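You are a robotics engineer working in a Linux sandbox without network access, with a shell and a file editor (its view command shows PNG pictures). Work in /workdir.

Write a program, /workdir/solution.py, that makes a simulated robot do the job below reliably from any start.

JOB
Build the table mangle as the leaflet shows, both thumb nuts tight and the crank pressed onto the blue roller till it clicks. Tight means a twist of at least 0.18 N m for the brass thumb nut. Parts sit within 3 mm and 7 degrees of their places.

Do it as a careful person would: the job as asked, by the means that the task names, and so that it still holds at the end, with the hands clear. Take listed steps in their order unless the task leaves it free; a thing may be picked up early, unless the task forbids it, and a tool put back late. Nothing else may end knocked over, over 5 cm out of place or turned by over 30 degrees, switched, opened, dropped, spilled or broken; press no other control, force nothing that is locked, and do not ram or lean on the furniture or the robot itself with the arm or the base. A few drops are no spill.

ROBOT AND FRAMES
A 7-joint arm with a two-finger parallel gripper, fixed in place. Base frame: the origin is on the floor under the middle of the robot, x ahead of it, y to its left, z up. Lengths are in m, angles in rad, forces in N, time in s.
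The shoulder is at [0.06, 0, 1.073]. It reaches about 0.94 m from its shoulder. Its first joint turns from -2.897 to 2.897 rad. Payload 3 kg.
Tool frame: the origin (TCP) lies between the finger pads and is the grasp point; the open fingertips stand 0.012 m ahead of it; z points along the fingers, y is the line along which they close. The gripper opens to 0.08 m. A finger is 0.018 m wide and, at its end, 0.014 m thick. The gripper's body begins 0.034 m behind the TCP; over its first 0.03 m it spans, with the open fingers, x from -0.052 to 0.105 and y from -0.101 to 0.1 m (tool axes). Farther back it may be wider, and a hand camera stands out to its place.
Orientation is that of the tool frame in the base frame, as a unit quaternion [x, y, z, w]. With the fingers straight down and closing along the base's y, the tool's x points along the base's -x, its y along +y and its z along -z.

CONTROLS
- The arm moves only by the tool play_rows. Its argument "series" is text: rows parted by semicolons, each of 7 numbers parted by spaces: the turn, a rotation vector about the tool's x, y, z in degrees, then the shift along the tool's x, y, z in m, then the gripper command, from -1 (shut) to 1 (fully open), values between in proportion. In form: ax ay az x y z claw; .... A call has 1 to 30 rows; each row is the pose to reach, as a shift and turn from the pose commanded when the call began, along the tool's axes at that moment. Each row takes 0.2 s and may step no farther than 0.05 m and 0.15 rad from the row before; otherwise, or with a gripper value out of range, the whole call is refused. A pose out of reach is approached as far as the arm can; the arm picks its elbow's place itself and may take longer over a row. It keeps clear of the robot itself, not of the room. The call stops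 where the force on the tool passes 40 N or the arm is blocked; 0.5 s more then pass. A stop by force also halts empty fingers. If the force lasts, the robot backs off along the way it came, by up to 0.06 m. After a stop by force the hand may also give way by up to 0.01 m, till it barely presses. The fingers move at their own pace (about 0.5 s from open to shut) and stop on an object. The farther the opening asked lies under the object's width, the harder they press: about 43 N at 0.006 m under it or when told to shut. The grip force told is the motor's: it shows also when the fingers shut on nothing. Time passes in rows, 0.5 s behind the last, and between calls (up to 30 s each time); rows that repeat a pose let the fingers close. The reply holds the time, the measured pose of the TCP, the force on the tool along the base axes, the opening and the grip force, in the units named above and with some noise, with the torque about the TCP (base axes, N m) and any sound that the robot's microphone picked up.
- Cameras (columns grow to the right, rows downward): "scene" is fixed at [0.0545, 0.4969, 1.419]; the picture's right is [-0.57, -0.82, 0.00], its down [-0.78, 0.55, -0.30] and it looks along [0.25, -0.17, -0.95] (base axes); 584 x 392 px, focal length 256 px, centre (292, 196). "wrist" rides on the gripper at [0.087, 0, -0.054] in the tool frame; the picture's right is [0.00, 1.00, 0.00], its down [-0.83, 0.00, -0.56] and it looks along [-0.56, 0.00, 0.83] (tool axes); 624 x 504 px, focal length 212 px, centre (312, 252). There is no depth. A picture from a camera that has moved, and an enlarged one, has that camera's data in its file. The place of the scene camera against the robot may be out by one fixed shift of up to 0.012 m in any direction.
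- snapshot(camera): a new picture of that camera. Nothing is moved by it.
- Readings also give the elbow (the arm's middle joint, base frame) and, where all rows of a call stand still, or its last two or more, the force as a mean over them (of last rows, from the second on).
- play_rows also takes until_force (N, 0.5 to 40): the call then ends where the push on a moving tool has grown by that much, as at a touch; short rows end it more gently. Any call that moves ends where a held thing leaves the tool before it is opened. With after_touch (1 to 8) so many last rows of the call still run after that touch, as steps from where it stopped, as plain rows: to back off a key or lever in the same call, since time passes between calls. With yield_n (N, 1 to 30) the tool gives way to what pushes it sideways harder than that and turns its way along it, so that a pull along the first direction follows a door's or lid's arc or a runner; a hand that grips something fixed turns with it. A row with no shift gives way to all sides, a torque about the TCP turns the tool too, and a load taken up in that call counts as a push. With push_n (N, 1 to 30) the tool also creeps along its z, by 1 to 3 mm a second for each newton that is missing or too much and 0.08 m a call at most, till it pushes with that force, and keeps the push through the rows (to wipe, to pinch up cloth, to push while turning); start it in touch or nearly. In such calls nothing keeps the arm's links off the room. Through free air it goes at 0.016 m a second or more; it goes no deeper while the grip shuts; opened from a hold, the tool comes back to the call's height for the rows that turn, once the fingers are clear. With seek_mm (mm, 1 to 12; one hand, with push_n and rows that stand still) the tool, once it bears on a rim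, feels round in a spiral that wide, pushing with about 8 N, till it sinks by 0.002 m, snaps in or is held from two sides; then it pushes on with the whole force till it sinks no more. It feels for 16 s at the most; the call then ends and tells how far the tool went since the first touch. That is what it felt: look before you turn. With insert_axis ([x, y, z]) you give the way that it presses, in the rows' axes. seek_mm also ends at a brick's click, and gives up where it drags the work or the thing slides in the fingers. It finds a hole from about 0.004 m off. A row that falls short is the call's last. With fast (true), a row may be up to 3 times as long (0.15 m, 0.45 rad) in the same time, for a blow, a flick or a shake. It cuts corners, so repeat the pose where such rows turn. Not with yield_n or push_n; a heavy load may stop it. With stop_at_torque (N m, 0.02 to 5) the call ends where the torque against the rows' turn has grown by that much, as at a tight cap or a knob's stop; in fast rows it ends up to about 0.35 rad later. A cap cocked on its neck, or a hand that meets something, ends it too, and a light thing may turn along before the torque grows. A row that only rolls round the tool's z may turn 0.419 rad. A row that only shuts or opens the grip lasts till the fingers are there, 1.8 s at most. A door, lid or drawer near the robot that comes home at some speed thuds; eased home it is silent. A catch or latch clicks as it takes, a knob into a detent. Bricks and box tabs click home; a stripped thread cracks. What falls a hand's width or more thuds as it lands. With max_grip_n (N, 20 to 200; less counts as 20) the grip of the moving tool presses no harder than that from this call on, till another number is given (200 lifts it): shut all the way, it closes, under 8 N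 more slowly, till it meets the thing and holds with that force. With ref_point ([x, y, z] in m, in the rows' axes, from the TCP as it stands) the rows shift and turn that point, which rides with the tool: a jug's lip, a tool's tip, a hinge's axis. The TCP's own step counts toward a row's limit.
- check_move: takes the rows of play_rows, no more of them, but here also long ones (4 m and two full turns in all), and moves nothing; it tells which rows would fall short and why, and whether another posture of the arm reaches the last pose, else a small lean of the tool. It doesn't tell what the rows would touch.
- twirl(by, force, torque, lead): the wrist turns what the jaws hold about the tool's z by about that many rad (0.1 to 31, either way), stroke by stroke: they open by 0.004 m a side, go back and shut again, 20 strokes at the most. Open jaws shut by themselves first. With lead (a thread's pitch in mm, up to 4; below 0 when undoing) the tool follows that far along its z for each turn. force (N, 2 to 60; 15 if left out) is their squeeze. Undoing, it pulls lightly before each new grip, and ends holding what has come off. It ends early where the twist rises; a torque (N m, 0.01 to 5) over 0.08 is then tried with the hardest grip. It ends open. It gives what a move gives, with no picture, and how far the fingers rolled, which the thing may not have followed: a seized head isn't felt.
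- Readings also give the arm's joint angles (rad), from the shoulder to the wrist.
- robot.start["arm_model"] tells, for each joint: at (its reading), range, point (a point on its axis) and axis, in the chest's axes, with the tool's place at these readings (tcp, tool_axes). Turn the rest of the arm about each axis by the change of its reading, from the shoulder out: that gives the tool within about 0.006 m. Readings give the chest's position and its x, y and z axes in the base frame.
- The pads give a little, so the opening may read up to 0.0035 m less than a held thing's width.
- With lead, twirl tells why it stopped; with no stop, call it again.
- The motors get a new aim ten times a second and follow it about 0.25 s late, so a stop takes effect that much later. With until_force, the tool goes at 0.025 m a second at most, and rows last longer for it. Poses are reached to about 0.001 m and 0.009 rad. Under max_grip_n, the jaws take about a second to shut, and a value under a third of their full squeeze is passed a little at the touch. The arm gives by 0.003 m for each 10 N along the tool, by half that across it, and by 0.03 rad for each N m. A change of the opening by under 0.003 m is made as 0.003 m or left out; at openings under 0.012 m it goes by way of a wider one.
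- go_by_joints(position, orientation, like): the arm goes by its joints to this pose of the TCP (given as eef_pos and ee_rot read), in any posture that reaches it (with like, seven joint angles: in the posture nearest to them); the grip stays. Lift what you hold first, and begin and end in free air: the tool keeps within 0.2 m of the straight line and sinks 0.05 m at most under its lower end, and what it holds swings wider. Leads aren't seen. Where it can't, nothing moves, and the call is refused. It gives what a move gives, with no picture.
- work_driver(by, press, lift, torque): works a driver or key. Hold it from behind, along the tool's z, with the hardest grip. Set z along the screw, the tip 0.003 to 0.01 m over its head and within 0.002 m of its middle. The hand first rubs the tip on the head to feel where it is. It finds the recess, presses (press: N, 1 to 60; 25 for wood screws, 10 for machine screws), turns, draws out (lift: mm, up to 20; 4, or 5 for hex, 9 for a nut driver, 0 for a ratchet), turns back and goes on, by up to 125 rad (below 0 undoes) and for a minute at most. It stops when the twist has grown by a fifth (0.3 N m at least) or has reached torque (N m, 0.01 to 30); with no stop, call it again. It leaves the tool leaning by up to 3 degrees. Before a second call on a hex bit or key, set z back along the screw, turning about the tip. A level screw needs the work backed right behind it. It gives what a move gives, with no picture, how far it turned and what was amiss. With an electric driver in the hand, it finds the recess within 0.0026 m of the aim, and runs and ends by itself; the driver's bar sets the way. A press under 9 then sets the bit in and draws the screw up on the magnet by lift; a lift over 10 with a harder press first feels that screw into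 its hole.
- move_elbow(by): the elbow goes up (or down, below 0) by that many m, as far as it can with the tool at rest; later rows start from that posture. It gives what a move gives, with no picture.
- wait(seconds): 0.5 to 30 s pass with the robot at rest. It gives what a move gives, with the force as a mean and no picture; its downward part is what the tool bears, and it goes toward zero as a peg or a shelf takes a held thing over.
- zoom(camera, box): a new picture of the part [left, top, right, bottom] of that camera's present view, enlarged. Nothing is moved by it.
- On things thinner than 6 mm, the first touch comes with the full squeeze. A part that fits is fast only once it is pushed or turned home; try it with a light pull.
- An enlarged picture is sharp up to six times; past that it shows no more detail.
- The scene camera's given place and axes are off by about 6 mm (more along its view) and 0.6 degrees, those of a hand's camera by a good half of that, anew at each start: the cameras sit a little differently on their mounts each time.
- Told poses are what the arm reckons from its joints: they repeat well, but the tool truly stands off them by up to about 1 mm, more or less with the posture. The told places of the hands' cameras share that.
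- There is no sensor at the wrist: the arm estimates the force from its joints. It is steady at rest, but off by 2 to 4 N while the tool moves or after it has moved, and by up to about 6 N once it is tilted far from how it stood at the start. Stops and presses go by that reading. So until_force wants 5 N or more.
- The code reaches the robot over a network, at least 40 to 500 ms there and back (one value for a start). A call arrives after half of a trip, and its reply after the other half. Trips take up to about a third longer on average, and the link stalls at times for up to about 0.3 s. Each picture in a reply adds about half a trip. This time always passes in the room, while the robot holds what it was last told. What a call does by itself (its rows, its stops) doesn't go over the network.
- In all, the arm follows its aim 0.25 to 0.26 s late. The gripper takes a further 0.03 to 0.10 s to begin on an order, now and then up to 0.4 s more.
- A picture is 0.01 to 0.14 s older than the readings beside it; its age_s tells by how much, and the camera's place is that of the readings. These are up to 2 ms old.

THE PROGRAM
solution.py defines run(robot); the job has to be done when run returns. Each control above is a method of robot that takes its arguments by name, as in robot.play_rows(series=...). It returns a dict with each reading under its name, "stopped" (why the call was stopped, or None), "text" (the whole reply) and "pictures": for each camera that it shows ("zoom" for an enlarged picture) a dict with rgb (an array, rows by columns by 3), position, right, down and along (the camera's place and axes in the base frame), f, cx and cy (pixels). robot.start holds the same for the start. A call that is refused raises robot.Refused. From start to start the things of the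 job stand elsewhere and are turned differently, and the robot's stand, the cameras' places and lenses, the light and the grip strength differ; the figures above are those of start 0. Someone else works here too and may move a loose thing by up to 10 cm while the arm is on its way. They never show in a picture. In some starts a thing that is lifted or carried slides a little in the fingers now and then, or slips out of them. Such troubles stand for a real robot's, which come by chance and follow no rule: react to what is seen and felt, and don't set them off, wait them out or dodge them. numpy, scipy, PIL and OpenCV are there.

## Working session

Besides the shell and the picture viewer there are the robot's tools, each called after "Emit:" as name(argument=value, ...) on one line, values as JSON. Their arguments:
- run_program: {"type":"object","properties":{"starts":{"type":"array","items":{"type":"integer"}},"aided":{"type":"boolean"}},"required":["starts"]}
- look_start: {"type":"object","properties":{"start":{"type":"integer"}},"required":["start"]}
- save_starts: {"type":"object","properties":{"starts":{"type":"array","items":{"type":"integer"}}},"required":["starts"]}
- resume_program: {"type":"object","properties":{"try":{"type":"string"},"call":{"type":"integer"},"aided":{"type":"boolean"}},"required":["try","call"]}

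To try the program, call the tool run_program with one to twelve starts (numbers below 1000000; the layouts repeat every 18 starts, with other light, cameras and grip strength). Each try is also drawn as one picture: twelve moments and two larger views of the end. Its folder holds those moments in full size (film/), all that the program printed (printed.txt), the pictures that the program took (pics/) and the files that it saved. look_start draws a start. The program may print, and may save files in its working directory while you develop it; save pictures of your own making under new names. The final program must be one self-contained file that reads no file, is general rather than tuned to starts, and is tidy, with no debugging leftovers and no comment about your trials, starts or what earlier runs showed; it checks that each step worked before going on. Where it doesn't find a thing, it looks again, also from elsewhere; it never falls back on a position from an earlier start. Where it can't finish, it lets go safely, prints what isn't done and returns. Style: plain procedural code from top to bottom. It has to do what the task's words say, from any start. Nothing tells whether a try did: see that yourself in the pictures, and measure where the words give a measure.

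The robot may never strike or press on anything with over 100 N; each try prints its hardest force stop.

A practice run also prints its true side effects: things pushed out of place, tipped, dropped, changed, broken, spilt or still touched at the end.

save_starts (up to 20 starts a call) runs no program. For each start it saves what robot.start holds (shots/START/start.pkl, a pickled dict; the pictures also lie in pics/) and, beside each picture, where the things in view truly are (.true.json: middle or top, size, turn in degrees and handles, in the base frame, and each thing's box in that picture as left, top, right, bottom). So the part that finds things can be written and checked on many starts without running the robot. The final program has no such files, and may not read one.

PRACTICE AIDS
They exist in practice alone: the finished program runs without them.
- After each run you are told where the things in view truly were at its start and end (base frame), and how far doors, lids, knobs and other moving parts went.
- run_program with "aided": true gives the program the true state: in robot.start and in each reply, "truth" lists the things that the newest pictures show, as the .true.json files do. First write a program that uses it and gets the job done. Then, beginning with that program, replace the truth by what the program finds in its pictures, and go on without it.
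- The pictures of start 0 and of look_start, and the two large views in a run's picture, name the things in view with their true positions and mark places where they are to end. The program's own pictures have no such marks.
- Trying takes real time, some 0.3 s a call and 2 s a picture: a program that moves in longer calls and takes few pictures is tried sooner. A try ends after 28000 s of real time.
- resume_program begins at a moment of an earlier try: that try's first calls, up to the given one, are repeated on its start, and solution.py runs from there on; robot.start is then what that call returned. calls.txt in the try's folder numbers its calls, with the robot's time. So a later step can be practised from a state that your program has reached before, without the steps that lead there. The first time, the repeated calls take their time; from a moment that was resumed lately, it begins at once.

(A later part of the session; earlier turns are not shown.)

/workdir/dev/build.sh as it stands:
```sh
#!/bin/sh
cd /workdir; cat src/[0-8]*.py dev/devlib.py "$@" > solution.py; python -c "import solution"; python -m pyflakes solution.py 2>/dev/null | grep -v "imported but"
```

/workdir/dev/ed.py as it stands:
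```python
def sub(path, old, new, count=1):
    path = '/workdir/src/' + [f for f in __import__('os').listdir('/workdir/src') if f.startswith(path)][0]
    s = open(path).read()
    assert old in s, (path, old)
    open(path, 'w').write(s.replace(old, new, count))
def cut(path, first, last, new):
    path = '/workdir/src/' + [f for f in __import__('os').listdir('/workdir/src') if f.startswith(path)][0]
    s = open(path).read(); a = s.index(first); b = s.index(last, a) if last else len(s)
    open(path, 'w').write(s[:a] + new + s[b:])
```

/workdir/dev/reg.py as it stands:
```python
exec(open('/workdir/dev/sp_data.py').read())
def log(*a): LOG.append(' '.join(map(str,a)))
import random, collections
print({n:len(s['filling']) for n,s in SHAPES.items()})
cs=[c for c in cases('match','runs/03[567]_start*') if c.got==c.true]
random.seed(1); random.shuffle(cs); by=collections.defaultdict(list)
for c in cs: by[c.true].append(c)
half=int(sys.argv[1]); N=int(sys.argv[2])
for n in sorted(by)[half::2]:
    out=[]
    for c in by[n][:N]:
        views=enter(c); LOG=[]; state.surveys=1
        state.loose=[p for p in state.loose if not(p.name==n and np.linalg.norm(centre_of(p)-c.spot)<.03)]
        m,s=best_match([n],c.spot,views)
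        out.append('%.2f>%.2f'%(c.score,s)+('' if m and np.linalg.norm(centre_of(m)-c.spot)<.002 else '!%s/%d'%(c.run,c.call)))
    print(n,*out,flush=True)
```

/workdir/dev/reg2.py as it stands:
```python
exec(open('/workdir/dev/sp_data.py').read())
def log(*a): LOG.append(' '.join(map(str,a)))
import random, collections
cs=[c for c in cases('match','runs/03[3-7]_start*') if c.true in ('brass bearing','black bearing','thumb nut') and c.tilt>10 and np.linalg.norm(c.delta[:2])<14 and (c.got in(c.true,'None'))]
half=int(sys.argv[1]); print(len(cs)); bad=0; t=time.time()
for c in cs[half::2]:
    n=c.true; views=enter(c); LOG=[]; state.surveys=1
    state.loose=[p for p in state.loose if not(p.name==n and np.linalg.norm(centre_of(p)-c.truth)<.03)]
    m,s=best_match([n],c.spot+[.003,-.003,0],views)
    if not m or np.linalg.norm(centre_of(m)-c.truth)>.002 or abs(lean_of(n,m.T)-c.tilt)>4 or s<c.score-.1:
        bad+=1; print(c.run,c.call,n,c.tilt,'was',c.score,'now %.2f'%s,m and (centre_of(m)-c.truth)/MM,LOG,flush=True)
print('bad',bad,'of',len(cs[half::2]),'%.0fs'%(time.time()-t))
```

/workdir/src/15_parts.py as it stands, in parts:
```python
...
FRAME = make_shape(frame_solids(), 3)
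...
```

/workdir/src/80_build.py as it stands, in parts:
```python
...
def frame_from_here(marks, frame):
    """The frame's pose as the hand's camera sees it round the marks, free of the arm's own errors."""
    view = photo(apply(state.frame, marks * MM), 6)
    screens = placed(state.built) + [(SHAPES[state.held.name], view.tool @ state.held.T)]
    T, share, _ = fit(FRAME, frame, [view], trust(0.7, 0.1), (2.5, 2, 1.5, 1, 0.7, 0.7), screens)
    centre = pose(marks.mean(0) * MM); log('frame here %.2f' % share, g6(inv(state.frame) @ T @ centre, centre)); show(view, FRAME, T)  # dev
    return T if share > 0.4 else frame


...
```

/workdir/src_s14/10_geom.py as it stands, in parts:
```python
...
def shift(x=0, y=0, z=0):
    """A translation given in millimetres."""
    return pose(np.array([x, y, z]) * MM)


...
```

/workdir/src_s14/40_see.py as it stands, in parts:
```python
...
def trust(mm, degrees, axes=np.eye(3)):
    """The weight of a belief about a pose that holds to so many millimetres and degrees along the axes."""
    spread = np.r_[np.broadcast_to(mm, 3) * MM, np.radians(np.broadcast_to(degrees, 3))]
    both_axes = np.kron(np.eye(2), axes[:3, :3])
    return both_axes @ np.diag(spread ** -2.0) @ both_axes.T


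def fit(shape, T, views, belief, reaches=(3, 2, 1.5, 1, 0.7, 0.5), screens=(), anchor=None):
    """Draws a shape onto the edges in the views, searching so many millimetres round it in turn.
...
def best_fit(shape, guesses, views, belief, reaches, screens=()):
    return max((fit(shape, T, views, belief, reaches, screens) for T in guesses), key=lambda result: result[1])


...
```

View /workdir/dev/t.png

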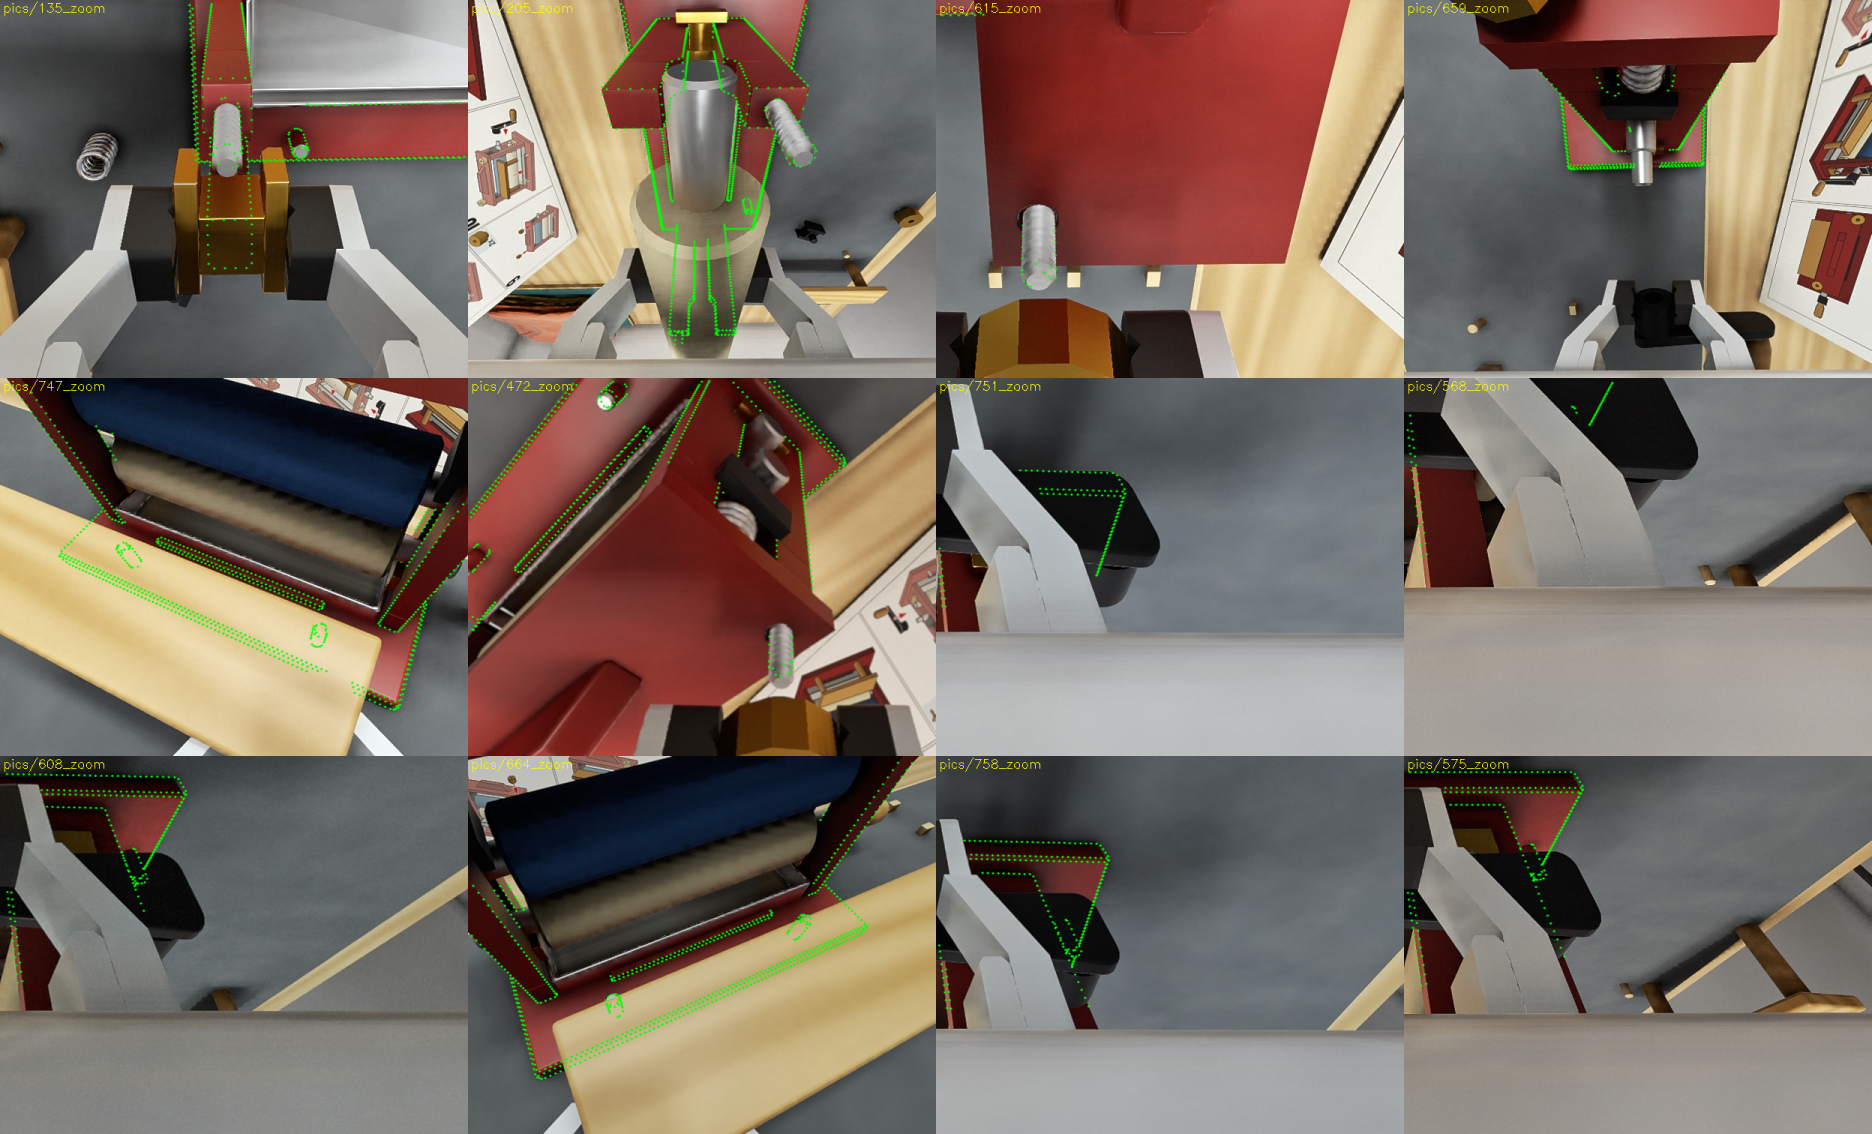

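```bash
cd /workdir && python - <<'E'
exec(open('dev/ed.py').read())
sub('80','''    T, share, _ = fit(FRAME, frame, [view], trust(0.7, 0.1), (2.5, 2, 1.5, 1, 0.7, 0.7), screens)
''','''    belief, reaches = trust(0.7, 0.1), (2.5, 2, 1.5, 1, 0.7, 0.7)
    T, share, _ = fit(FRAME, frame, [view], belief, reaches, screens)
    if share < 0.7:
        guesses = [frame @ shift(*offset) for offset in product((-1.5, 0, 1.5), repeat=3)]
        shifted = best_fit(FRAME, guesses, [view], belief, reaches, screens)
        if shifted[1] > max(share + 0.15, 0.65):
            log('frame shifted %.2f' % share)  # dev
            T, share, _ = shifted
''')
E
(timeout 500 python dev/reg.py 0 8 > /tmp/r0.txt 2>&1 &) ; timeout 500 python dev/reg.py 1 8; sleep 20; cat /tmp/r0.txt
```

```text
{'gutter': 400, 'brass bearing': 400, 'plain roller': 400, 'blue roller': 400, 'black bearing': 400, 'spring': 400, 'top bar': 400, 'thumb nut': 400, 'feed shelf': 400, 'crank': 400}
blue roller 0.91>0.91 0.87>0.87 0.86>0.86 0.87>0.87 0.83>0.84 0.90>0.89 0.89>0.89 0.90>0.90
crank 0.63>0.64 0.85>0.84 0.75>0.74 0.87>0.81 0.89>0.89 0.76>0.76 0.82>0.82 0.70>0.70
gutter 0.97>0.98 0.95>0.94 0.91>0.92 0.92>0.92 0.94>0.93 0.89>0.89 0.88>0.88 0.83>0.85
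spring 0.96>0.96 1.00>1.00 0.74>0.99 0.81>0.91 0.70>0.88!036_start77/729 0.69>0.94 0.66>0.92 0.89>0.93
top bar 0.85>0.91 0.93>0.95 0.86>0.92 0.84>0.86 0.82>0.90 0.81>0.84 0.84>0.86 0.87>0.89
{'gutter': 400, 'brass bearing': 400, 'plain roller': 400, 'blue roller': 400, 'black bearing': 400, 'spring': 400, 'top bar': 400, 'thumb nut': 400, 'feed shelf': 400, 'crank': 400}
black bearing 0.94>0.94 0.95>0.95 0.95>0.95 0.98>0.98 0.96>0.97 0.94>0.94 0.91>0.98 0.96>0.96
brass bearing 0.90>0.90 0.90>0.90 0.87>0.87 0.87>0.87 0.89>0.89 0.90>0.93 0.87>0.87 0.87>0.92
```

```bash
cd /workdir && (timeout 560 python dev/reg2.py 0 > /tmp/r0.txt 2>&1 &) ; timeout 540 python dev/reg2.py 1 | cut -c1-260; sleep 20; cut -c1-260 /tmp/r0.txt; sh dev/build.sh
```

```text
55
bad 0 of 27 186s
55
033_start65 47 brass bearing 23 was 0.87 now 0.92 [ 0.35 -0.38  2.16] ['   brass bearing False e0.46 c1.00 lean 0 True', '   brass bearing True e0.92 c1.00 lean 22 True']
035_start84 480 thumb nut 42 was 0.85 now 0.93 [-0.54 -0.54  2.02] ['   thumb nut False e0.41 c1.00 lean 0 True', '   thumb nut True e0.93 c1.00 lean 42 True']
036_start83 316 black bearing 22 was 0.95 now 0.96 [-2.02 -0.01 -0.78] ['   black bearing False e0.42 c1.00 lean 0 True', '   black bearing True e0.96 c1.00 lean 22 True']
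037_start92 42 thumb nut 42 was 0.88 now 0.90 [-0.01  0.93  1.85] ['   thumb nut False e0.35 c1.00 lean 0 True', '   thumb nut True e0.90 c1.00 lean 42 True']
bad 4 of 28 174s
```

Emit:
run_program(starts=[133,10,1076,1003,1048,1013,1036,1078,1034,1043,5,1065], aided=true)

```text
start 133: the program ran to its end; ended at 1620 s after 739 calls; force stops 0; side effects: none; picture: runs/049_start133/film.png
truly, at the start (base frame, m): table mangle frame middle [0.663, -0.001, 0.808], turned -91.0 degrees; mangle gutter middle [0.49, 0.002, 0.737], turned -91.0 degrees; plain roller middle [0.68, -0.316, 0.748], turned -179.0 degrees; drive roller middle [0.605, -0.327, 0.748], turned 177.0 degrees; brass bearing middle [0.489, 0.314, 0.736], turned -149.0 degrees; black bearing middle [0.573, 0.303, 0.741], turned -174.0 degrees; coil spring middle [0.613, 0.17, 0.741], turned -91.0 degrees; brass bearing middle [0.416, -0.032, 0.736], turned 89.0 degrees; black bearing middle [0.527, 0.134, 0.741], turned 66.0 degrees; coil spring middle [0.446, 0.379, 0.741], turned -155.0 degrees; mangle top bar middle [0.731, 0.244, 0.742], turned -91.0 degrees; feed shelf middle [0.496, 0.232, 0.757], turned 179.0 degrees; brass thumb nut middle [0.614, 0.367, 0.737], turned 87.0 degrees; brass thumb nut middle [0.415, 0.105, 0.737], turned -57.0 degrees; black roller crank middle [0.477, -0.264, 0.739], turned -3.0 degrees; grey work board middle [0.559, -0.029, 0.732], turned -91.0 degrees
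truly, at the end (base frame, m): table mangle frame middle [0.663, -0.001, 0.808], turned -91.0 degrees; mangle gutter middle [0.673, 0.0, 0.749], turned -91.0 degrees; plain roller middle [0.672, -0.002, 0.78], turned -1.0 degrees; drive roller middle [0.672, -0.013, 0.818], turned 179.0 degrees; black bearing middle [0.67, -0.101, 0.837], turned -91.0 degrees; brass bearing middle [0.674, 0.099, 0.766], turned -91.0 degrees; black bearing middle [0.673, 0.098, 0.837], turned 89.0 degrees; mangle top bar middle [0.672, -0.001, 0.876], turned 89.0 degrees; feed shelf middle [0.623, 0.002, 0.781], turned 91.0 degrees; brass thumb nut middle [0.65, -0.101, 0.879], turned 27.0 degrees; brass thumb nut middle [0.694, 0.098, 0.879], turned -78.0 degrees; black roller crank middle [0.669, -0.158, 0.79], turned 179.0 degrees; grey work board middle [0.56, -0.029, 0.732], turned -91.0 degrees
Trying again: the spring has slipped out of the fingers.
Not done: the feed shelf may not sit in its place.

start 10: the program ran to its end; ended at 1538 s after 673 calls; force stops 0; side effects: none; picture: runs/049_start10/film.png
truly, at the start (base frame, m): table mangle frame middle [0.49, 0.52, 0.808], turned -46.0 degrees; mangle gutter middle [0.443, 0.246, 0.737], turned -32.0 degrees; plain roller middle [0.725, 0.309, 0.748], turned -134.0 degrees; drive roller middle [0.679, 0.249, 0.748], turned -138.0 degrees; brass bearing middle [0.226, 0.584, 0.736], turned -69.0 degrees; black bearing middle [0.294, 0.59, 0.741], turned 31.0 degrees; coil spring middle [0.334, 0.605, 0.741], turned -46.0 degrees; brass bearing middle [0.134, 0.667, 0.736], turned -31.0 degrees; black bearing middle [0.052, 0.544, 0.732], turned 54.0 degrees; coil spring middle [0.377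, 0.474, 0.741], turned 9.0 degrees; mangle top bar middle [0.331, 0.707, 0.742], turned 125.0 degrees; feed shelf middle [0.156, 0.558, 0.757], turned -46.0 degrees; brass thumb nut middle [0.23, 0.453, 0.737], turned 138.0 degrees; brass thumb nut middle [0.357, 0.515, 0.737], turned -76.0 degrees; black roller crank middle [0.498, 0.337, 0.739], turned -123.0 degrees; grey work board middle [0.437, 0.427, 0.732], turned -46.0 degrees
truly, at the end (base frame, m): table mangle frame middle [0.489, 0.52, 0.808], turned -46.0 degrees; mangle gutter middle [0.495, 0.527, 0.749], turned -46.0 degrees; plain roller middle [0.495, 0.526, 0.78], turned 44.0 degrees; drive roller middle [0.504, 0.518, 0.818], turned -136.0 degrees; brass bearing middle [0.426, 0.599, 0.766], turned 134.0 degrees; black bearing middle [0.426, 0.597, 0.837], turned -46.0 degrees; brass bearing middle [0.566, 0.455, 0.766], turned -46.0 degrees; black bearing middle [0.564, 0.455, 0.837], turned 134.0 degrees; mangle top bar middle [0.495, 0.526, 0.876], turned -46.0 degrees; feed shelf middle [0.458, 0.491, 0.769], turned -46.0 degrees; brass thumb nut middle [0.551, 0.441, 0.879], turned 55.0 degrees; brass thumb nut middle [0.44, 0.612, 0.879], turned -130.0 degrees; black roller crank middle [0.605, 0.415, 0.789], turned 44.0 degrees; grey work board middle [0.437, 0.427, 0.732], turned -46.0 degrees; mangle leaflet middle [0.647, 0.687, 0.853], turned -39.0 degrees
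The mangle is built.

start 1076: the program ran to its end; ended at 1540 s after 681 calls; force stops 1, the hardest at 40 N; side effects: none; picture: runs/049_start1076/film.png
truly, at the start (base frame, m): table mangle frame middle [0.373, 0.483, 0.808], turned -44.0 degrees; mangle gutter middle [0.252, 0.359, 0.737], turned -44.0 degrees; plain roller middle [0.614, 0.278, 0.748], turned -132.0 degrees; drive roller middle [0.569, 0.216, 0.748], turned -136.0 degrees; brass bearing middle [0.212, 0.315, 0.736], turned 78.0 degrees; black bearing middle [-0.038, 0.566, 0.741], turned -94.0 degrees; coil spring middle [0.215, 0.564, 0.741], turned -44.0 degrees; brass bearing middle [-0.049, 0.636, 0.736], turned 178.0 degrees; black bearing middle [0.053, 0.53, 0.741], turned -113.0 degrees; coil spring middle [-0.013, 0.494, 0.741], turned 167.0 degrees; mangle top bar middle [0.2, 0.684, 0.742], turned -44.0 degrees; feed shelf middle [0.103, 0.398, 0.757], turned -54.0 degrees; brass thumb nut middle [0.04, 0.715, 0.737], turned -19.0 degrees; brass thumb nut middle [0.083, 0.694, 0.737], turned -44.0 degrees; black roller crank middle [0.353, 0.361, 0.739], turned -45.0 degrees; grey work board middle [0.323, 0.388, 0.732], turned -44.0 degrees
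truly, at the end (base frame, m): table mangle frame middle [0.374, 0.483, 0.808], turned -45.0 degrees; mangle gutter middle [0.38, 0.49, 0.749], turned 135.0 degrees; plain roller middle [0.38, 0.488, 0.78], turned 45.0 degrees; drive roller middle [0.389, 0.48, 0.818], turned -135.0 degrees; brass bearing middle [0.308, 0.559, 0.766], turned -45.0 degrees; black bearing middle [0.45, 0.419, 0.837], turned -45.0 degrees; brass bearing middle [0.451, 0.418, 0.766], turned 135.0 degrees; black bearing middle [0.309, 0.558, 0.837], turned 135.0 degrees; mangle top bar middle [0.38, 0.489, 0.876], turned 136.0 degrees; feed shelf middle [0.344, 0.452, 0.769], turned 136.0 degrees; brass thumb nut middle [0.437, 0.405, 0.879], turned -89.0 degrees; brass thumb nut middle [0.323, 0.574, 0.879], turned -76.0 degrees; black roller crank middle [0.493, 0.38, 0.79], turned 46.0 degrees; grey work board middle [0.323, 0.388, 0.732], turned -44.0 degrees; mangle leaflet middle [0.554, 0.642, 0.853], turned -49.0 degrees
Trying again: the jaws did not close on the part as they should.
The mangle is built.

start 1003: the program ran to its end; ended at 1449 s after 697 calls; force stops 0; side effects: none; picture: runs/049_start1003/film.png
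truly, at the start (base frame, m): table mangle frame middle [0.448, 0.561, 0.808], turned -45.0 degrees; mangle gutter middle [0.368, 0.385, 0.737], turned 143.0 degrees; plain roller middle [0.686, 0.354, 0.748], turned -133.0 degrees; drive roller middle [0.641, 0.292, 0.748], turned -137.0 degrees; brass bearing middle [0.448, 0.426, 0.736], turned -62.0 degrees; black bearing middle [0.24, 0.522, 0.741], turned 99.0 degrees; coil spring middle [0.29, 0.643, 0.741], turned -45.0 degrees; brass bearing middle [0.194, 0.74, 0.736], turned 59.0 degrees; black bearing middle [0.115, 0.53, 0.741], turned 52.0 degrees; coil spring middle [0.337, 0.537, 0.741], turned 96.0 degrees; mangle top bar middle [0.276, 0.764, 0.742], turned -45.0 degrees; feed shelf middle [0.059, 0.649, 0.757], turned -25.0 degrees; brass thumb nut middle [0.199, 0.461, 0.737], turned 171.0 degrees; brass thumb nut middle [0.14, 0.796, 0.737], turned 67.0 degrees; black roller crank middle [0.301, 0.356, 0.739], turned -42.0 degrees; grey work board middle [0.396, 0.467, 0.732], turned -45.0 degrees
truly, at the end (base frame, m): table mangle frame middle [0.448, 0.56, 0.808], turned -45.0 degrees; mangle gutter middle [0.454, 0.565, 0.749], turned -45.0 degrees; plain roller middle [0.454, 0.565, 0.78], turned 45.0 degrees; drive roller middle [0.463, 0.558, 0.818], turned -135.0 degrees; brass bearing middle [0.383, 0.638, 0.766], turned 136.0 degrees; black bearing middle [0.384, 0.636, 0.837], turned 135.0 degrees; brass bearing middle [0.525, 0.495, 0.766], turned -46.0 degrees; black bearing middle [0.523, 0.496, 0.837], turned 135.0 degrees; mangle top bar middle [0.454, 0.566, 0.876], turned 135.0 degrees; feed shelf middle [0.417, 0.53, 0.769], turned -45.0 degrees; brass thumb nut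 middle [0.398, 0.651, 0.879], turned 123.0 degrees; brass thumb nut middle [0.51, 0.481, 0.879], turned -3.0 degrees; black roller crank middle [0.566, 0.456, 0.789], turned 45.0 degrees; grey work board middle [0.396, 0.467, 0.732], turned -45.0 degrees; mangle leaflet middle [0.587, 0.736, 0.853], turned -54.0 degrees
Trying again: the brass bearing has slipped out of the fingers.
Trying again: the brass bearing has slipped out of the fingers.
The mangle is built.

start 1048: the program ran to its end; ended at 1534 s after 438 calls; force stops 0; side effects: wr low0 on the floor; picture: runs/049_start1048/film.png
truly, at the start (base frame, m): table mangle frame middle [0.342, 0.525, 0.808], turned -45.0 degrees; mangle gutter middle [0.219, 0.403, 0.737], turned -45.0 degrees; plain roller middle [0.58, 0.318, 0.748], turned -133.0 degrees; drive roller middle [0.535, 0.257, 0.748], turned -137.0 degrees; brass bearing middle [0.168, 0.317, 0.736], turned -53.0 degrees; black bearing middle [-0.046, 0.552, 0.741], turned 113.0 degrees; coil spring middle [0.184, 0.608, 0.741], turned -45.0 degrees; brass bearing middle [0.134, 0.525, 0.736], turned -39.0 degrees; black bearing middle [-0.068, 0.694, 0.741], turned 109.0 degrees; coil spring middle [0.003, 0.479, 0.741], turned 11.0 degrees; mangle top bar middle [0.17, 0.728, 0.742], turned -45.0 degrees; feed shelf middle [0.1, 0.415, 0.757], turned -36.0 degrees; brass thumb nut middle [0.054, 0.563, 0.737], turned -52.0 degrees; brass thumb nut middle [-0.057, 0.616, 0.737], turned -64.0 degrees; black roller crank middle [0.448, 0.264, 0.739], turned 146.0 degrees
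truly, at the end (base frame, m): table mangle frame middle [0.342, 0.525, 0.808], turned -45.0 degrees; mangle gutter middle [0.346, 0.533, 0.749], turned 135.0 degrees; plain roller middle [0.58, 0.318, 0.748], turned -133.0 degrees; drive roller middle [0.535, 0.257, 0.748], turned -137.0 degrees; black bearing middle [-0.046, 0.552, 0.741], turned 113.0 degrees; coil spring middle [0.184, 0.608, 0.741], turned -45.0 degrees; brass bearing middle [0.277, 0.602, 0.766], turned 135.0 degrees; black bearing middle [-0.068, 0.694, 0.741], turned 109.0 degrees; coil spring middle [0.003, 0.479, 0.741], turned 11.0 degrees; mangle top bar middle [0.17, 0.728, 0.742], turned -45.0 degrees; feed shelf middle [0.227, 0.354, 0.757], turned -60.0 degrees; brass thumb nut middle [0.054, 0.563, 0.737], turned -52.0 degrees; brass thumb nut middle [-0.057, 0.616, 0.737], turned -64.0 degrees; black roller crank middle [0.448, 0.264, 0.739], turned 146.0 degrees; grey work board middle [0.29, 0.431, 0.732], turned -45.0 degrees
Trying again: the brass bearing has slipped out of the fingers.
Trying again: the brass bearing has slipped out of the fingers.
Trying again: no brass bearing was found.
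Trying again: no brass bearing was found.
Trying again: no brass bearing was found.
Trying again: no brass bearing was found.
Trying again: no brass bearing was found.
Trying again: no brass bearing was found.
Trying again: no brass bearing was found.
Trying again: no brass bearing was found.
Not done: the brass bearing could not be fitted; still to be fitted: brass bearing, plain roller, blue roller, black bearing, black bearing, spring, spring, top bar, thumb nut, thumb nut, crank, feed shelf.

start 1013: the program ran to its end; ended at 1454 s after 683 calls; force stops 0; side effects: none; picture: runs/049_start1013/film.png
truly, at the start (base frame, m): table mangle frame middle [0.491, 0.517, 0.808], turned -45.0 degrees; mangle gutter middle [0.418, 0.294, 0.737], turned 16.0 degrees; plain roller middle [0.728, 0.308, 0.748], turned -134.0 degrees; drive roller middle [0.683, 0.247, 0.748], turned -137.0 degrees; brass bearing middle [0.206, 0.446, 0.736], turned 26.0 degrees; black bearing middle [0.134, 0.469, 0.736], turned -106.0 degrees; coil spring middle [0.333, 0.6, 0.741], turned -45.0 degrees; brass bearing middle [0.28, 0.488, 0.736], turned -155.0 degrees; black bearing middle [0.068, 0.54, 0.738], turned 178.0 degrees; coil spring middle [0.118, 0.721, 0.741], turned 150.0 degrees; mangle top bar middle [0.32, 0.721, 0.742], turned -45.0 degrees; feed shelf middle [0.1, 0.61, 0.757], turned -52.0 degrees; brass thumb nut middle [0.26, 0.609, 0.737], turned -25.0 degrees; brass thumb nut middle [0.27, 0.67, 0.737], turned 22.0 degrees; black roller crank middle [0.58, 0.145, 0.739], turned -169.0 degrees; grey work board middle [0.439, 0.423, 0.732], turned -45.0 degrees
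truly, at the end (base frame, m): table mangle frame middle [0.491, 0.516, 0.808], turned -45.0 degrees; mangle gutter middle [0.497, 0.523, 0.749], turned -46.0 degrees; plain roller middle [0.496, 0.523, 0.78], turned 45.0 degrees; drive roller middle [0.506, 0.514, 0.818], turned -135.0 degrees; black bearing middle [0.566, 0.452, 0.837], turned -45.0 degrees; black bearing middle [0.427, 0.593, 0.837], turned 135.0 degrees; coil spring middle [0.564, 0.45, 0.851], turned 168.0 degrees; mangle top bar middle [0.498, 0.523, 0.876], turned 135.0 degrees; feed shelf middle [0.46, 0.487, 0.769], turned -45.0 degrees; brass thumb nut middle [0.441, 0.608, 0.879], turned -56.0 degrees; brass thumb nut middle [0.553, 0.437, 0.879], turned -6.0 degrees; black roller crank middle [0.608, 0.411, 0.79], turned 45.0 degrees; grey work board middle [0.439, 0.423, 0.732], turned -45.0 degrees; mangle leaflet middle [0.672, 0.607, 0.853], turned -43.0 degrees
The mangle is built.

start 1036: the program ran to its end; ended at 1466 s after 659 calls; force stops 0; side effects: none; picture: runs/049_start1036/film.png
truly, at the start (base frame, m): table mangle frame middle [0.49, 0.52, 0.808], turned -46.0 degrees; mangle gutter middle [0.443, 0.246, 0.737], turned -32.0 degrees; plain roller middle [0.725, 0.309, 0.748], turned -134.0 degrees; drive roller middle [0.679, 0.249, 0.748], turned -138.0 degrees; brass bearing middle [0.226, 0.584, 0.736], turned -69.0 degrees; black bearing middle [0.294, 0.59, 0.741], turned 31.0 degrees; coil spring middle [0.334, 0.605, 0.741], turned -46.0 degrees; brass bearing middle [0.134, 0.667, 0.736], turned -31.0 degrees; black bearing middle [0.052, 0.544, 0.732], turned 54.0 degrees; coil spring middle [0.377, 0.474, 0.741],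 turned 9.0 degrees; mangle top bar middle [0.331, 0.707, 0.742], turned 125.0 degrees; feed shelf middle [0.156, 0.558, 0.757], turned -46.0 degrees; brass thumb nut middle [0.23, 0.453, 0.737], turned 138.0 degrees; brass thumb nut middle [0.357, 0.515, 0.737], turned -76.0 degrees; black roller crank middle [0.498, 0.337, 0.739], turned -123.0 degrees
truly, at the end (base frame, m): table mangle frame middle [0.49, 0.52, 0.808], turned -46.0 degrees; mangle gutter middle [0.495, 0.526, 0.749], turned -46.0 degrees; plain roller middle [0.496, 0.526, 0.78], turned 44.0 degrees; drive roller middle [0.504, 0.518, 0.818], turned -136.0 degrees; black bearing middle [0.426, 0.598, 0.837], turned -46.0 degrees; black bearing middle [0.565, 0.454, 0.837], turned 134.0 degrees; mangle top bar middle [0.496, 0.527, 0.876], turned -46.0 degrees; feed shelf middle [0.459, 0.489, 0.769], turned -46.0 degrees; brass thumb nut middle [0.551, 0.44, 0.879], turned 133.0 degrees; brass thumb nut middle [0.441, 0.612, 0.879], turned -123.0 degrees; black roller crank middle [0.605, 0.415, 0.79], turned 44.0 degrees; grey work board middle [0.437, 0.427, 0.732], turned -46.0 degrees; mangle leaflet middle [0.647, 0.687, 0.853], turned -39.0 degrees
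The mangle is built.

start 1078: the program ran to its end; ended at 1520 s after 659 calls; force stops 0; side effects: none; picture: runs/049_start1078/film.png
truly, at the start (base frame, m): table mangle frame middle [0.518, 0.419, 0.808], turned -45.0 degrees; mangle gutter middle [0.438, 0.344, 0.737], turned -45.0 degrees; plain roller middle [0.757, 0.212, 0.748], turned -134.0 degrees; drive roller middle [0.712, 0.151, 0.748], turned -137.0 degrees; brass bearing middle [0.2, 0.336, 0.732], turned -150.0 degrees; black bearing middle [0.277, 0.574, 0.741], turned -178.0 degrees; coil spring middle [0.361, 0.502, 0.741], turned -45.0 degrees; brass bearing middle [0.269, 0.495, 0.736], turned -40.0 degrees; black bearing middle [0.334, 0.36, 0.741], turned 57.0 degrees; coil spring middle [0.286, 0.383, 0.741], turned 163.0 degrees; mangle top bar middle [0.346, 0.622, 0.742], turned -45.0 degrees; feed shelf middle [0.162, 0.465, 0.757], turned -9.0 degrees; brass thumb nut middle [0.298, 0.31, 0.737], turned 69.0 degrees; brass thumb nut middle [0.102, 0.604, 0.732], turned 37.0 degrees; black roller crank middle [0.546, 0.069, 0.739], turned 34.0 degrees; grey work board middle [0.467, 0.325, 0.732], turned -45.0 degrees
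truly, at the end (base frame, m): table mangle frame middle [0.518, 0.42, 0.808], turned -45.0 degrees; mangle gutter middle [0.523, 0.426, 0.749], turned -45.0 degrees; plain roller middle [0.523, 0.426, 0.78], turned 45.0 degrees; drive roller middle [0.532, 0.419, 0.818], turned -135.0 degrees; brass bearing middle [0.596, 0.355, 0.766], turned 135.0 degrees; black bearing middle [0.594, 0.355, 0.837], turned 135.0 degrees; brass bearing middle [0.454, 0.497, 0.766], turned 136.0 degrees; black bearing middle [0.454, 0.496, 0.837], turned -45.0 degrees; mangle top bar middle [0.524, 0.427, 0.876], turned 135.0 degrees; feed shelf middle [0.487, 0.389, 0.769], turned -45.0 degrees; brass thumb nut middle [0.468, 0.511, 0.879], turned 49.0 degrees; brass thumb nut middle [0.581, 0.341, 0.879], turned -86.0 degrees; black roller crank middle [0.635, 0.317, 0.789], turned 45.0 degrees; grey work board middle [0.467, 0.325, 0.732], turned -45.0 degrees; mangle leaflet middle [0.632, 0.642, 0.853], turned -34.0 degrees
The mangle is built.

start 1034: the program ran to its end; ended at 1634 s after 684 calls; force stops 0; side effects: none; picture: runs/049_start1034/film.png
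truly, at the start (base frame, m): table mangle frame middle [0.483, 0.455, 0.808], turned -45.0 degrees; mangle gutter middle [0.406, 0.206, 0.737], turned -55.0 degrees; plain roller middle [0.721, 0.247, 0.748], turned -133.0 degrees; drive roller middle [0.676, 0.186, 0.748], turned -136.0 degrees; brass bearing middle [0.07, 0.486, 0.736], turned 142.0 degrees; black bearing middle [0.319, 0.306, 0.741], turned -63.0 degrees; coil spring middle [0.325, 0.537, 0.741], turned -45.0 degrees; brass bearing middle [0.243, 0.421, 0.736], turned 52.0 degrees; black bearing middle [0.119, 0.414, 0.736], turned 74.0 degrees; coil spring middle [0.341, 0.426, 0.741], turned 114.0 degrees; mangle top bar middle [0.319, 0.726, 0.741], turned 105.0 degrees; feed shelf middle [0.148, 0.488, 0.757], turned -45.0 degrees; brass thumb nut middle [0.059, 0.571, 0.737], turned -128.0 degrees; brass thumb nut middle [0.221, 0.648, 0.737], turned 66.0 degrees; black roller crank middle [0.496, 0.059, 0.735], turned 146.0 degrees; grey work board middle [0.431, 0.361, 0.732], turned -45.0 degrees
truly, at the end (base frame, m): table mangle frame middle [0.483, 0.454, 0.808], turned -45.0 degrees; mangle gutter middle [0.489, 0.461, 0.749], turned -45.0 degrees; plain roller middle [0.488, 0.461, 0.78], turned 45.0 degrees; drive roller middle [0.498, 0.452, 0.818], turned -135.0 degrees; brass bearing middle [0.56, 0.39, 0.766], turned -45.0 degrees; black bearing middle [0.418, 0.531, 0.837], turned -45.0 degrees; brass bearing middle [0.418, 0.532, 0.766], turned -45.0 degrees; black bearing middle [0.559, 0.39, 0.837], turned -45.0 degrees; mangle top bar middle [0.489, 0.462, 0.876], turned -45.0 degrees; feed shelf middle [0.452, 0.424, 0.769], turned -45.0 degrees; brass thumb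 nut middle [0.545, 0.376, 0.879], turned -153.0 degrees; brass thumb nut middle [0.432, 0.546, 0.879], turned 37.0 degrees; black roller crank middle [0.601, 0.35, 0.79], turned 46.0 degrees; grey work board middle [0.431, 0.361, 0.732], turned -45.0 degrees; mangle leaflet middle [0.684, 0.552, 0.853], turned -52.0 degrees
The mangle is built.

start 1043: the program ran to its end; ended at 1270 s after 599 calls; force stops 0; side effects: none; picture: runs/049_start1043/film.png
truly, at the start (base frame, m): table mangle frame middle [0.472, -0.456, 0.808], turned -135.0 degrees; mangle gutter middle [0.208, -0.436, 0.737], turned 131.0 degrees; plain roller middle [0.263, -0.693, 0.748], turned 137.0 degrees; drive roller middle [0.202, -0.648, 0.748], turned 133.0 degrees; brass bearing middle [0.422, -0.273, 0.736], turned 19.0 degrees; black bearing middle [0.354, -0.287, 0.741], turned 54.0 degrees; coil spring middle [0.555, -0.299, 0.741], turned -135.0 degrees; brass bearing middle [0.598, -0.204, 0.736], turned -7.0 degrees; black bearing middle [0.384, -0.194, 0.741], turned -146.0 degrees; coil spring middle [0.673, -0.095, 0.741], turned 148.0 degrees; mangle top bar middle [0.675, -0.285, 0.742], turned -135.0 degrees; feed shelf middle [0.557, -0.104, 0.757], turned 47.0 degrees; brass thumb nut middle [0.668, -0.198, 0.737], turned -23.0 degrees; brass thumb nut middle [0.728, -0.139, 0.737], turned 37.0 degrees; black roller crank middle [0.329, -0.401, 0.739], turned -72.0 degrees
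truly, at the end (base frame, m): table mangle frame middle [0.472, -0.456, 0.808], turned -135.0 degrees; mangle gutter middle [0.478, -0.463, 0.749], turned 44.0 degrees; plain roller middle [0.477, -0.462, 0.78], turned -45.0 degrees; drive roller middle [0.47, -0.471, 0.818], turned 135.0 degrees; brass bearing middle [0.55, -0.392, 0.766], turned 45.0 degrees; black bearing middle [0.548, -0.392, 0.837], turned 45.0 degrees; brass bearing middle [0.406, -0.533, 0.766], turned 44.0 degrees; black bearing middle [0.407, -0.532, 0.837], turned -135.0 degrees; mangle top bar middle [0.478, -0.463, 0.876], turned 44.0 degrees; feed shelf middle [0.441, -0.426, 0.769], turned 44.0 degrees; brass thumb nut middle [0.563, -0.407, 0.879], turned -73.0 degrees; brass thumb nut middle [0.393, -0.518, 0.879], turned -47.0 degrees; black roller crank middle [0.368, -0.573, 0.789], turned -45.0 degrees; grey work board middle [0.378, -0.404, 0.732], turned -135.0 degrees
The mangle is built.

start 5: the program ran to its end; ended at 1519 s after 663 calls; force stops 0; side effects: none; picture: runs/049_start5/film.png
truly, at the start (base frame, m): table mangle frame middle [0.491, 0.517, 0.808], turned -45.0 degrees; mangle gutter middle [0.418, 0.294, 0.737], turned 16.0 degrees; plain roller middle [0.728, 0.308, 0.748], turned -134.0 degrees; drive roller middle [0.683, 0.247, 0.748], turned -137.0 degrees; brass bearing middle [0.206, 0.446, 0.736], turned 26.0 degrees; black bearing middle [0.134, 0.469, 0.736], turned -106.0 degrees; coil spring middle [0.333, 0.6, 0.741], turned -45.0 degrees; brass bearing middle [0.28, 0.488, 0.736], turned -155.0 degrees; black bearing middle [0.068, 0.54, 0.738], turned 178.0 degrees; coil spring middle [0.118, 0.721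, 0.741], turned 150.0 degrees; mangle top bar middle [0.32, 0.721, 0.742], turned -45.0 degrees; feed shelf middle [0.1, 0.61, 0.757], turned -52.0 degrees; brass thumb nut middle [0.26, 0.609, 0.737], turned -25.0 degrees; brass thumb nut middle [0.27, 0.67, 0.737], turned 22.0 degrees; black roller crank middle [0.58, 0.145, 0.739], turned -169.0 degrees; grey work board middle [0.439, 0.423, 0.732], turned -45.0 degrees
truly, at the end (base frame, m): table mangle frame middle [0.491, 0.517, 0.808], turned -45.0 degrees; plain roller middle [0.497, 0.523, 0.78], turned 45.0 degrees; drive roller middle [0.506, 0.514, 0.818], turned -135.0 degrees; brass bearing middle [0.568, 0.452, 0.766], turned 134.0 degrees; black bearing middle [0.567, 0.452, 0.837], turned -45.0 degrees; brass bearing middle [0.427, 0.595, 0.766], turned 135.0 degrees; black bearing middle [0.427, 0.593, 0.837], turned 135.0 degrees; mangle top bar middle [0.497, 0.523, 0.876], turned 135.0 degrees; feed shelf middle [0.46, 0.487, 0.769], turned -45.0 degrees; brass thumb nut middle [0.441, 0.608, 0.879], turned -37.0 degrees; brass thumb nut middle [0.553, 0.438, 0.879], turned -51.0 degrees; black roller crank middle [0.609, 0.412, 0.789], turned 45.0 degrees; grey work board middle [0.439, 0.423, 0.732], turned -45.0 degrees; mangle leaflet middle [0.672, 0.607, 0.853], turned -43.0 degrees
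The mangle is built.

start 1065: the program ran to its end; ended at 1633 s after 798 calls; force stops 0; side effects: none; picture: runs/049_start1065/film.png
truly, at the start (base frame, m): table mangle frame middle [0.491, 0.515, 0.808], turned -44.0 degrees; mangle gutter middle [0.352, 0.359, 0.737], turned 11.0 degrees; plain roller middle [0.731, 0.31, 0.748], turned -132.0 degrees; drive roller middle [0.687, 0.248, 0.748], turned -136.0 degrees; brass bearing middle [0.287, 0.526, 0.736], turned -123.0 degrees; black bearing middle [0.288, 0.452, 0.741], turned 23.0 degrees; coil spring middle [0.332, 0.596, 0.741], turned -44.0 degrees; brass bearing middle [0.268, 0.6, 0.736], turned -3.0 degrees; black bearing middle [0.164, 0.458, 0.741], turned 76.0 degrees; coil spring middle [0.231, 0.545, 0.741], turned 175.0 degrees; mangle top bar middle [0.316, 0.716, 0.742], turned -44.0 degrees; feed shelf middle [0.095, 0.562, 0.757], turned 157.0 degrees; brass thumb nut middle [0.149, 0.667, 0.737], turned -179.0 degrees; brass thumb nut middle [0.153, 0.731, 0.737], turned -170.0 degrees; black roller crank middle [0.611, 0.23, 0.739], turned -56.0 degrees; grey work board middle [0.44, 0.42, 0.732], turned -44.0 degrees
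truly, at the end (base frame, m): table mangle frame middle [0.491, 0.514, 0.808], turned -44.0 degrees; mangle gutter middle [0.496, 0.521, 0.749], turned -45.0 degrees; plain roller middle [0.497, 0.521, 0.78], turned -134.0 degrees; drive roller middle [0.504, 0.513, 0.818], turned 46.0 degrees; brass bearing middle [0.425, 0.591, 0.766], turned 136.0 degrees; black bearing middle [0.426, 0.59, 0.837], turned -44.0 degrees; brass bearing middle [0.569, 0.45, 0.766], turned -45.0 degrees; black bearing middle [0.567, 0.451, 0.837], turned 136.0 degrees; mangle top bar middle [0.497, 0.521, 0.876], turned 136.0 degrees; feed shelf middle [0.46, 0.483, 0.769], turned -44.0 degrees; brass thumb nut middle [0.439, 0.605, 0.879], turned 12.0 degrees; brass thumb nut middle [0.554, 0.436, 0.879], turned 1.0 degrees; black roller crank middle [0.606, 0.41, 0.79], turned -135.0 degrees; grey work board middle [0.44, 0.42, 0.732], turned -44.0 degrees; mangle leaflet middle [0.725, 0.569, 0.853], turned -49.0 degrees
Trying again: the gutter has slipped out of the fingers.
Trying again: the spring has slipped out of the fingers.
Trying again: the thumb nut has slipped out of the fingers.
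Trying again: the crank has slipped out of the fingers.
The mangle is built.
```

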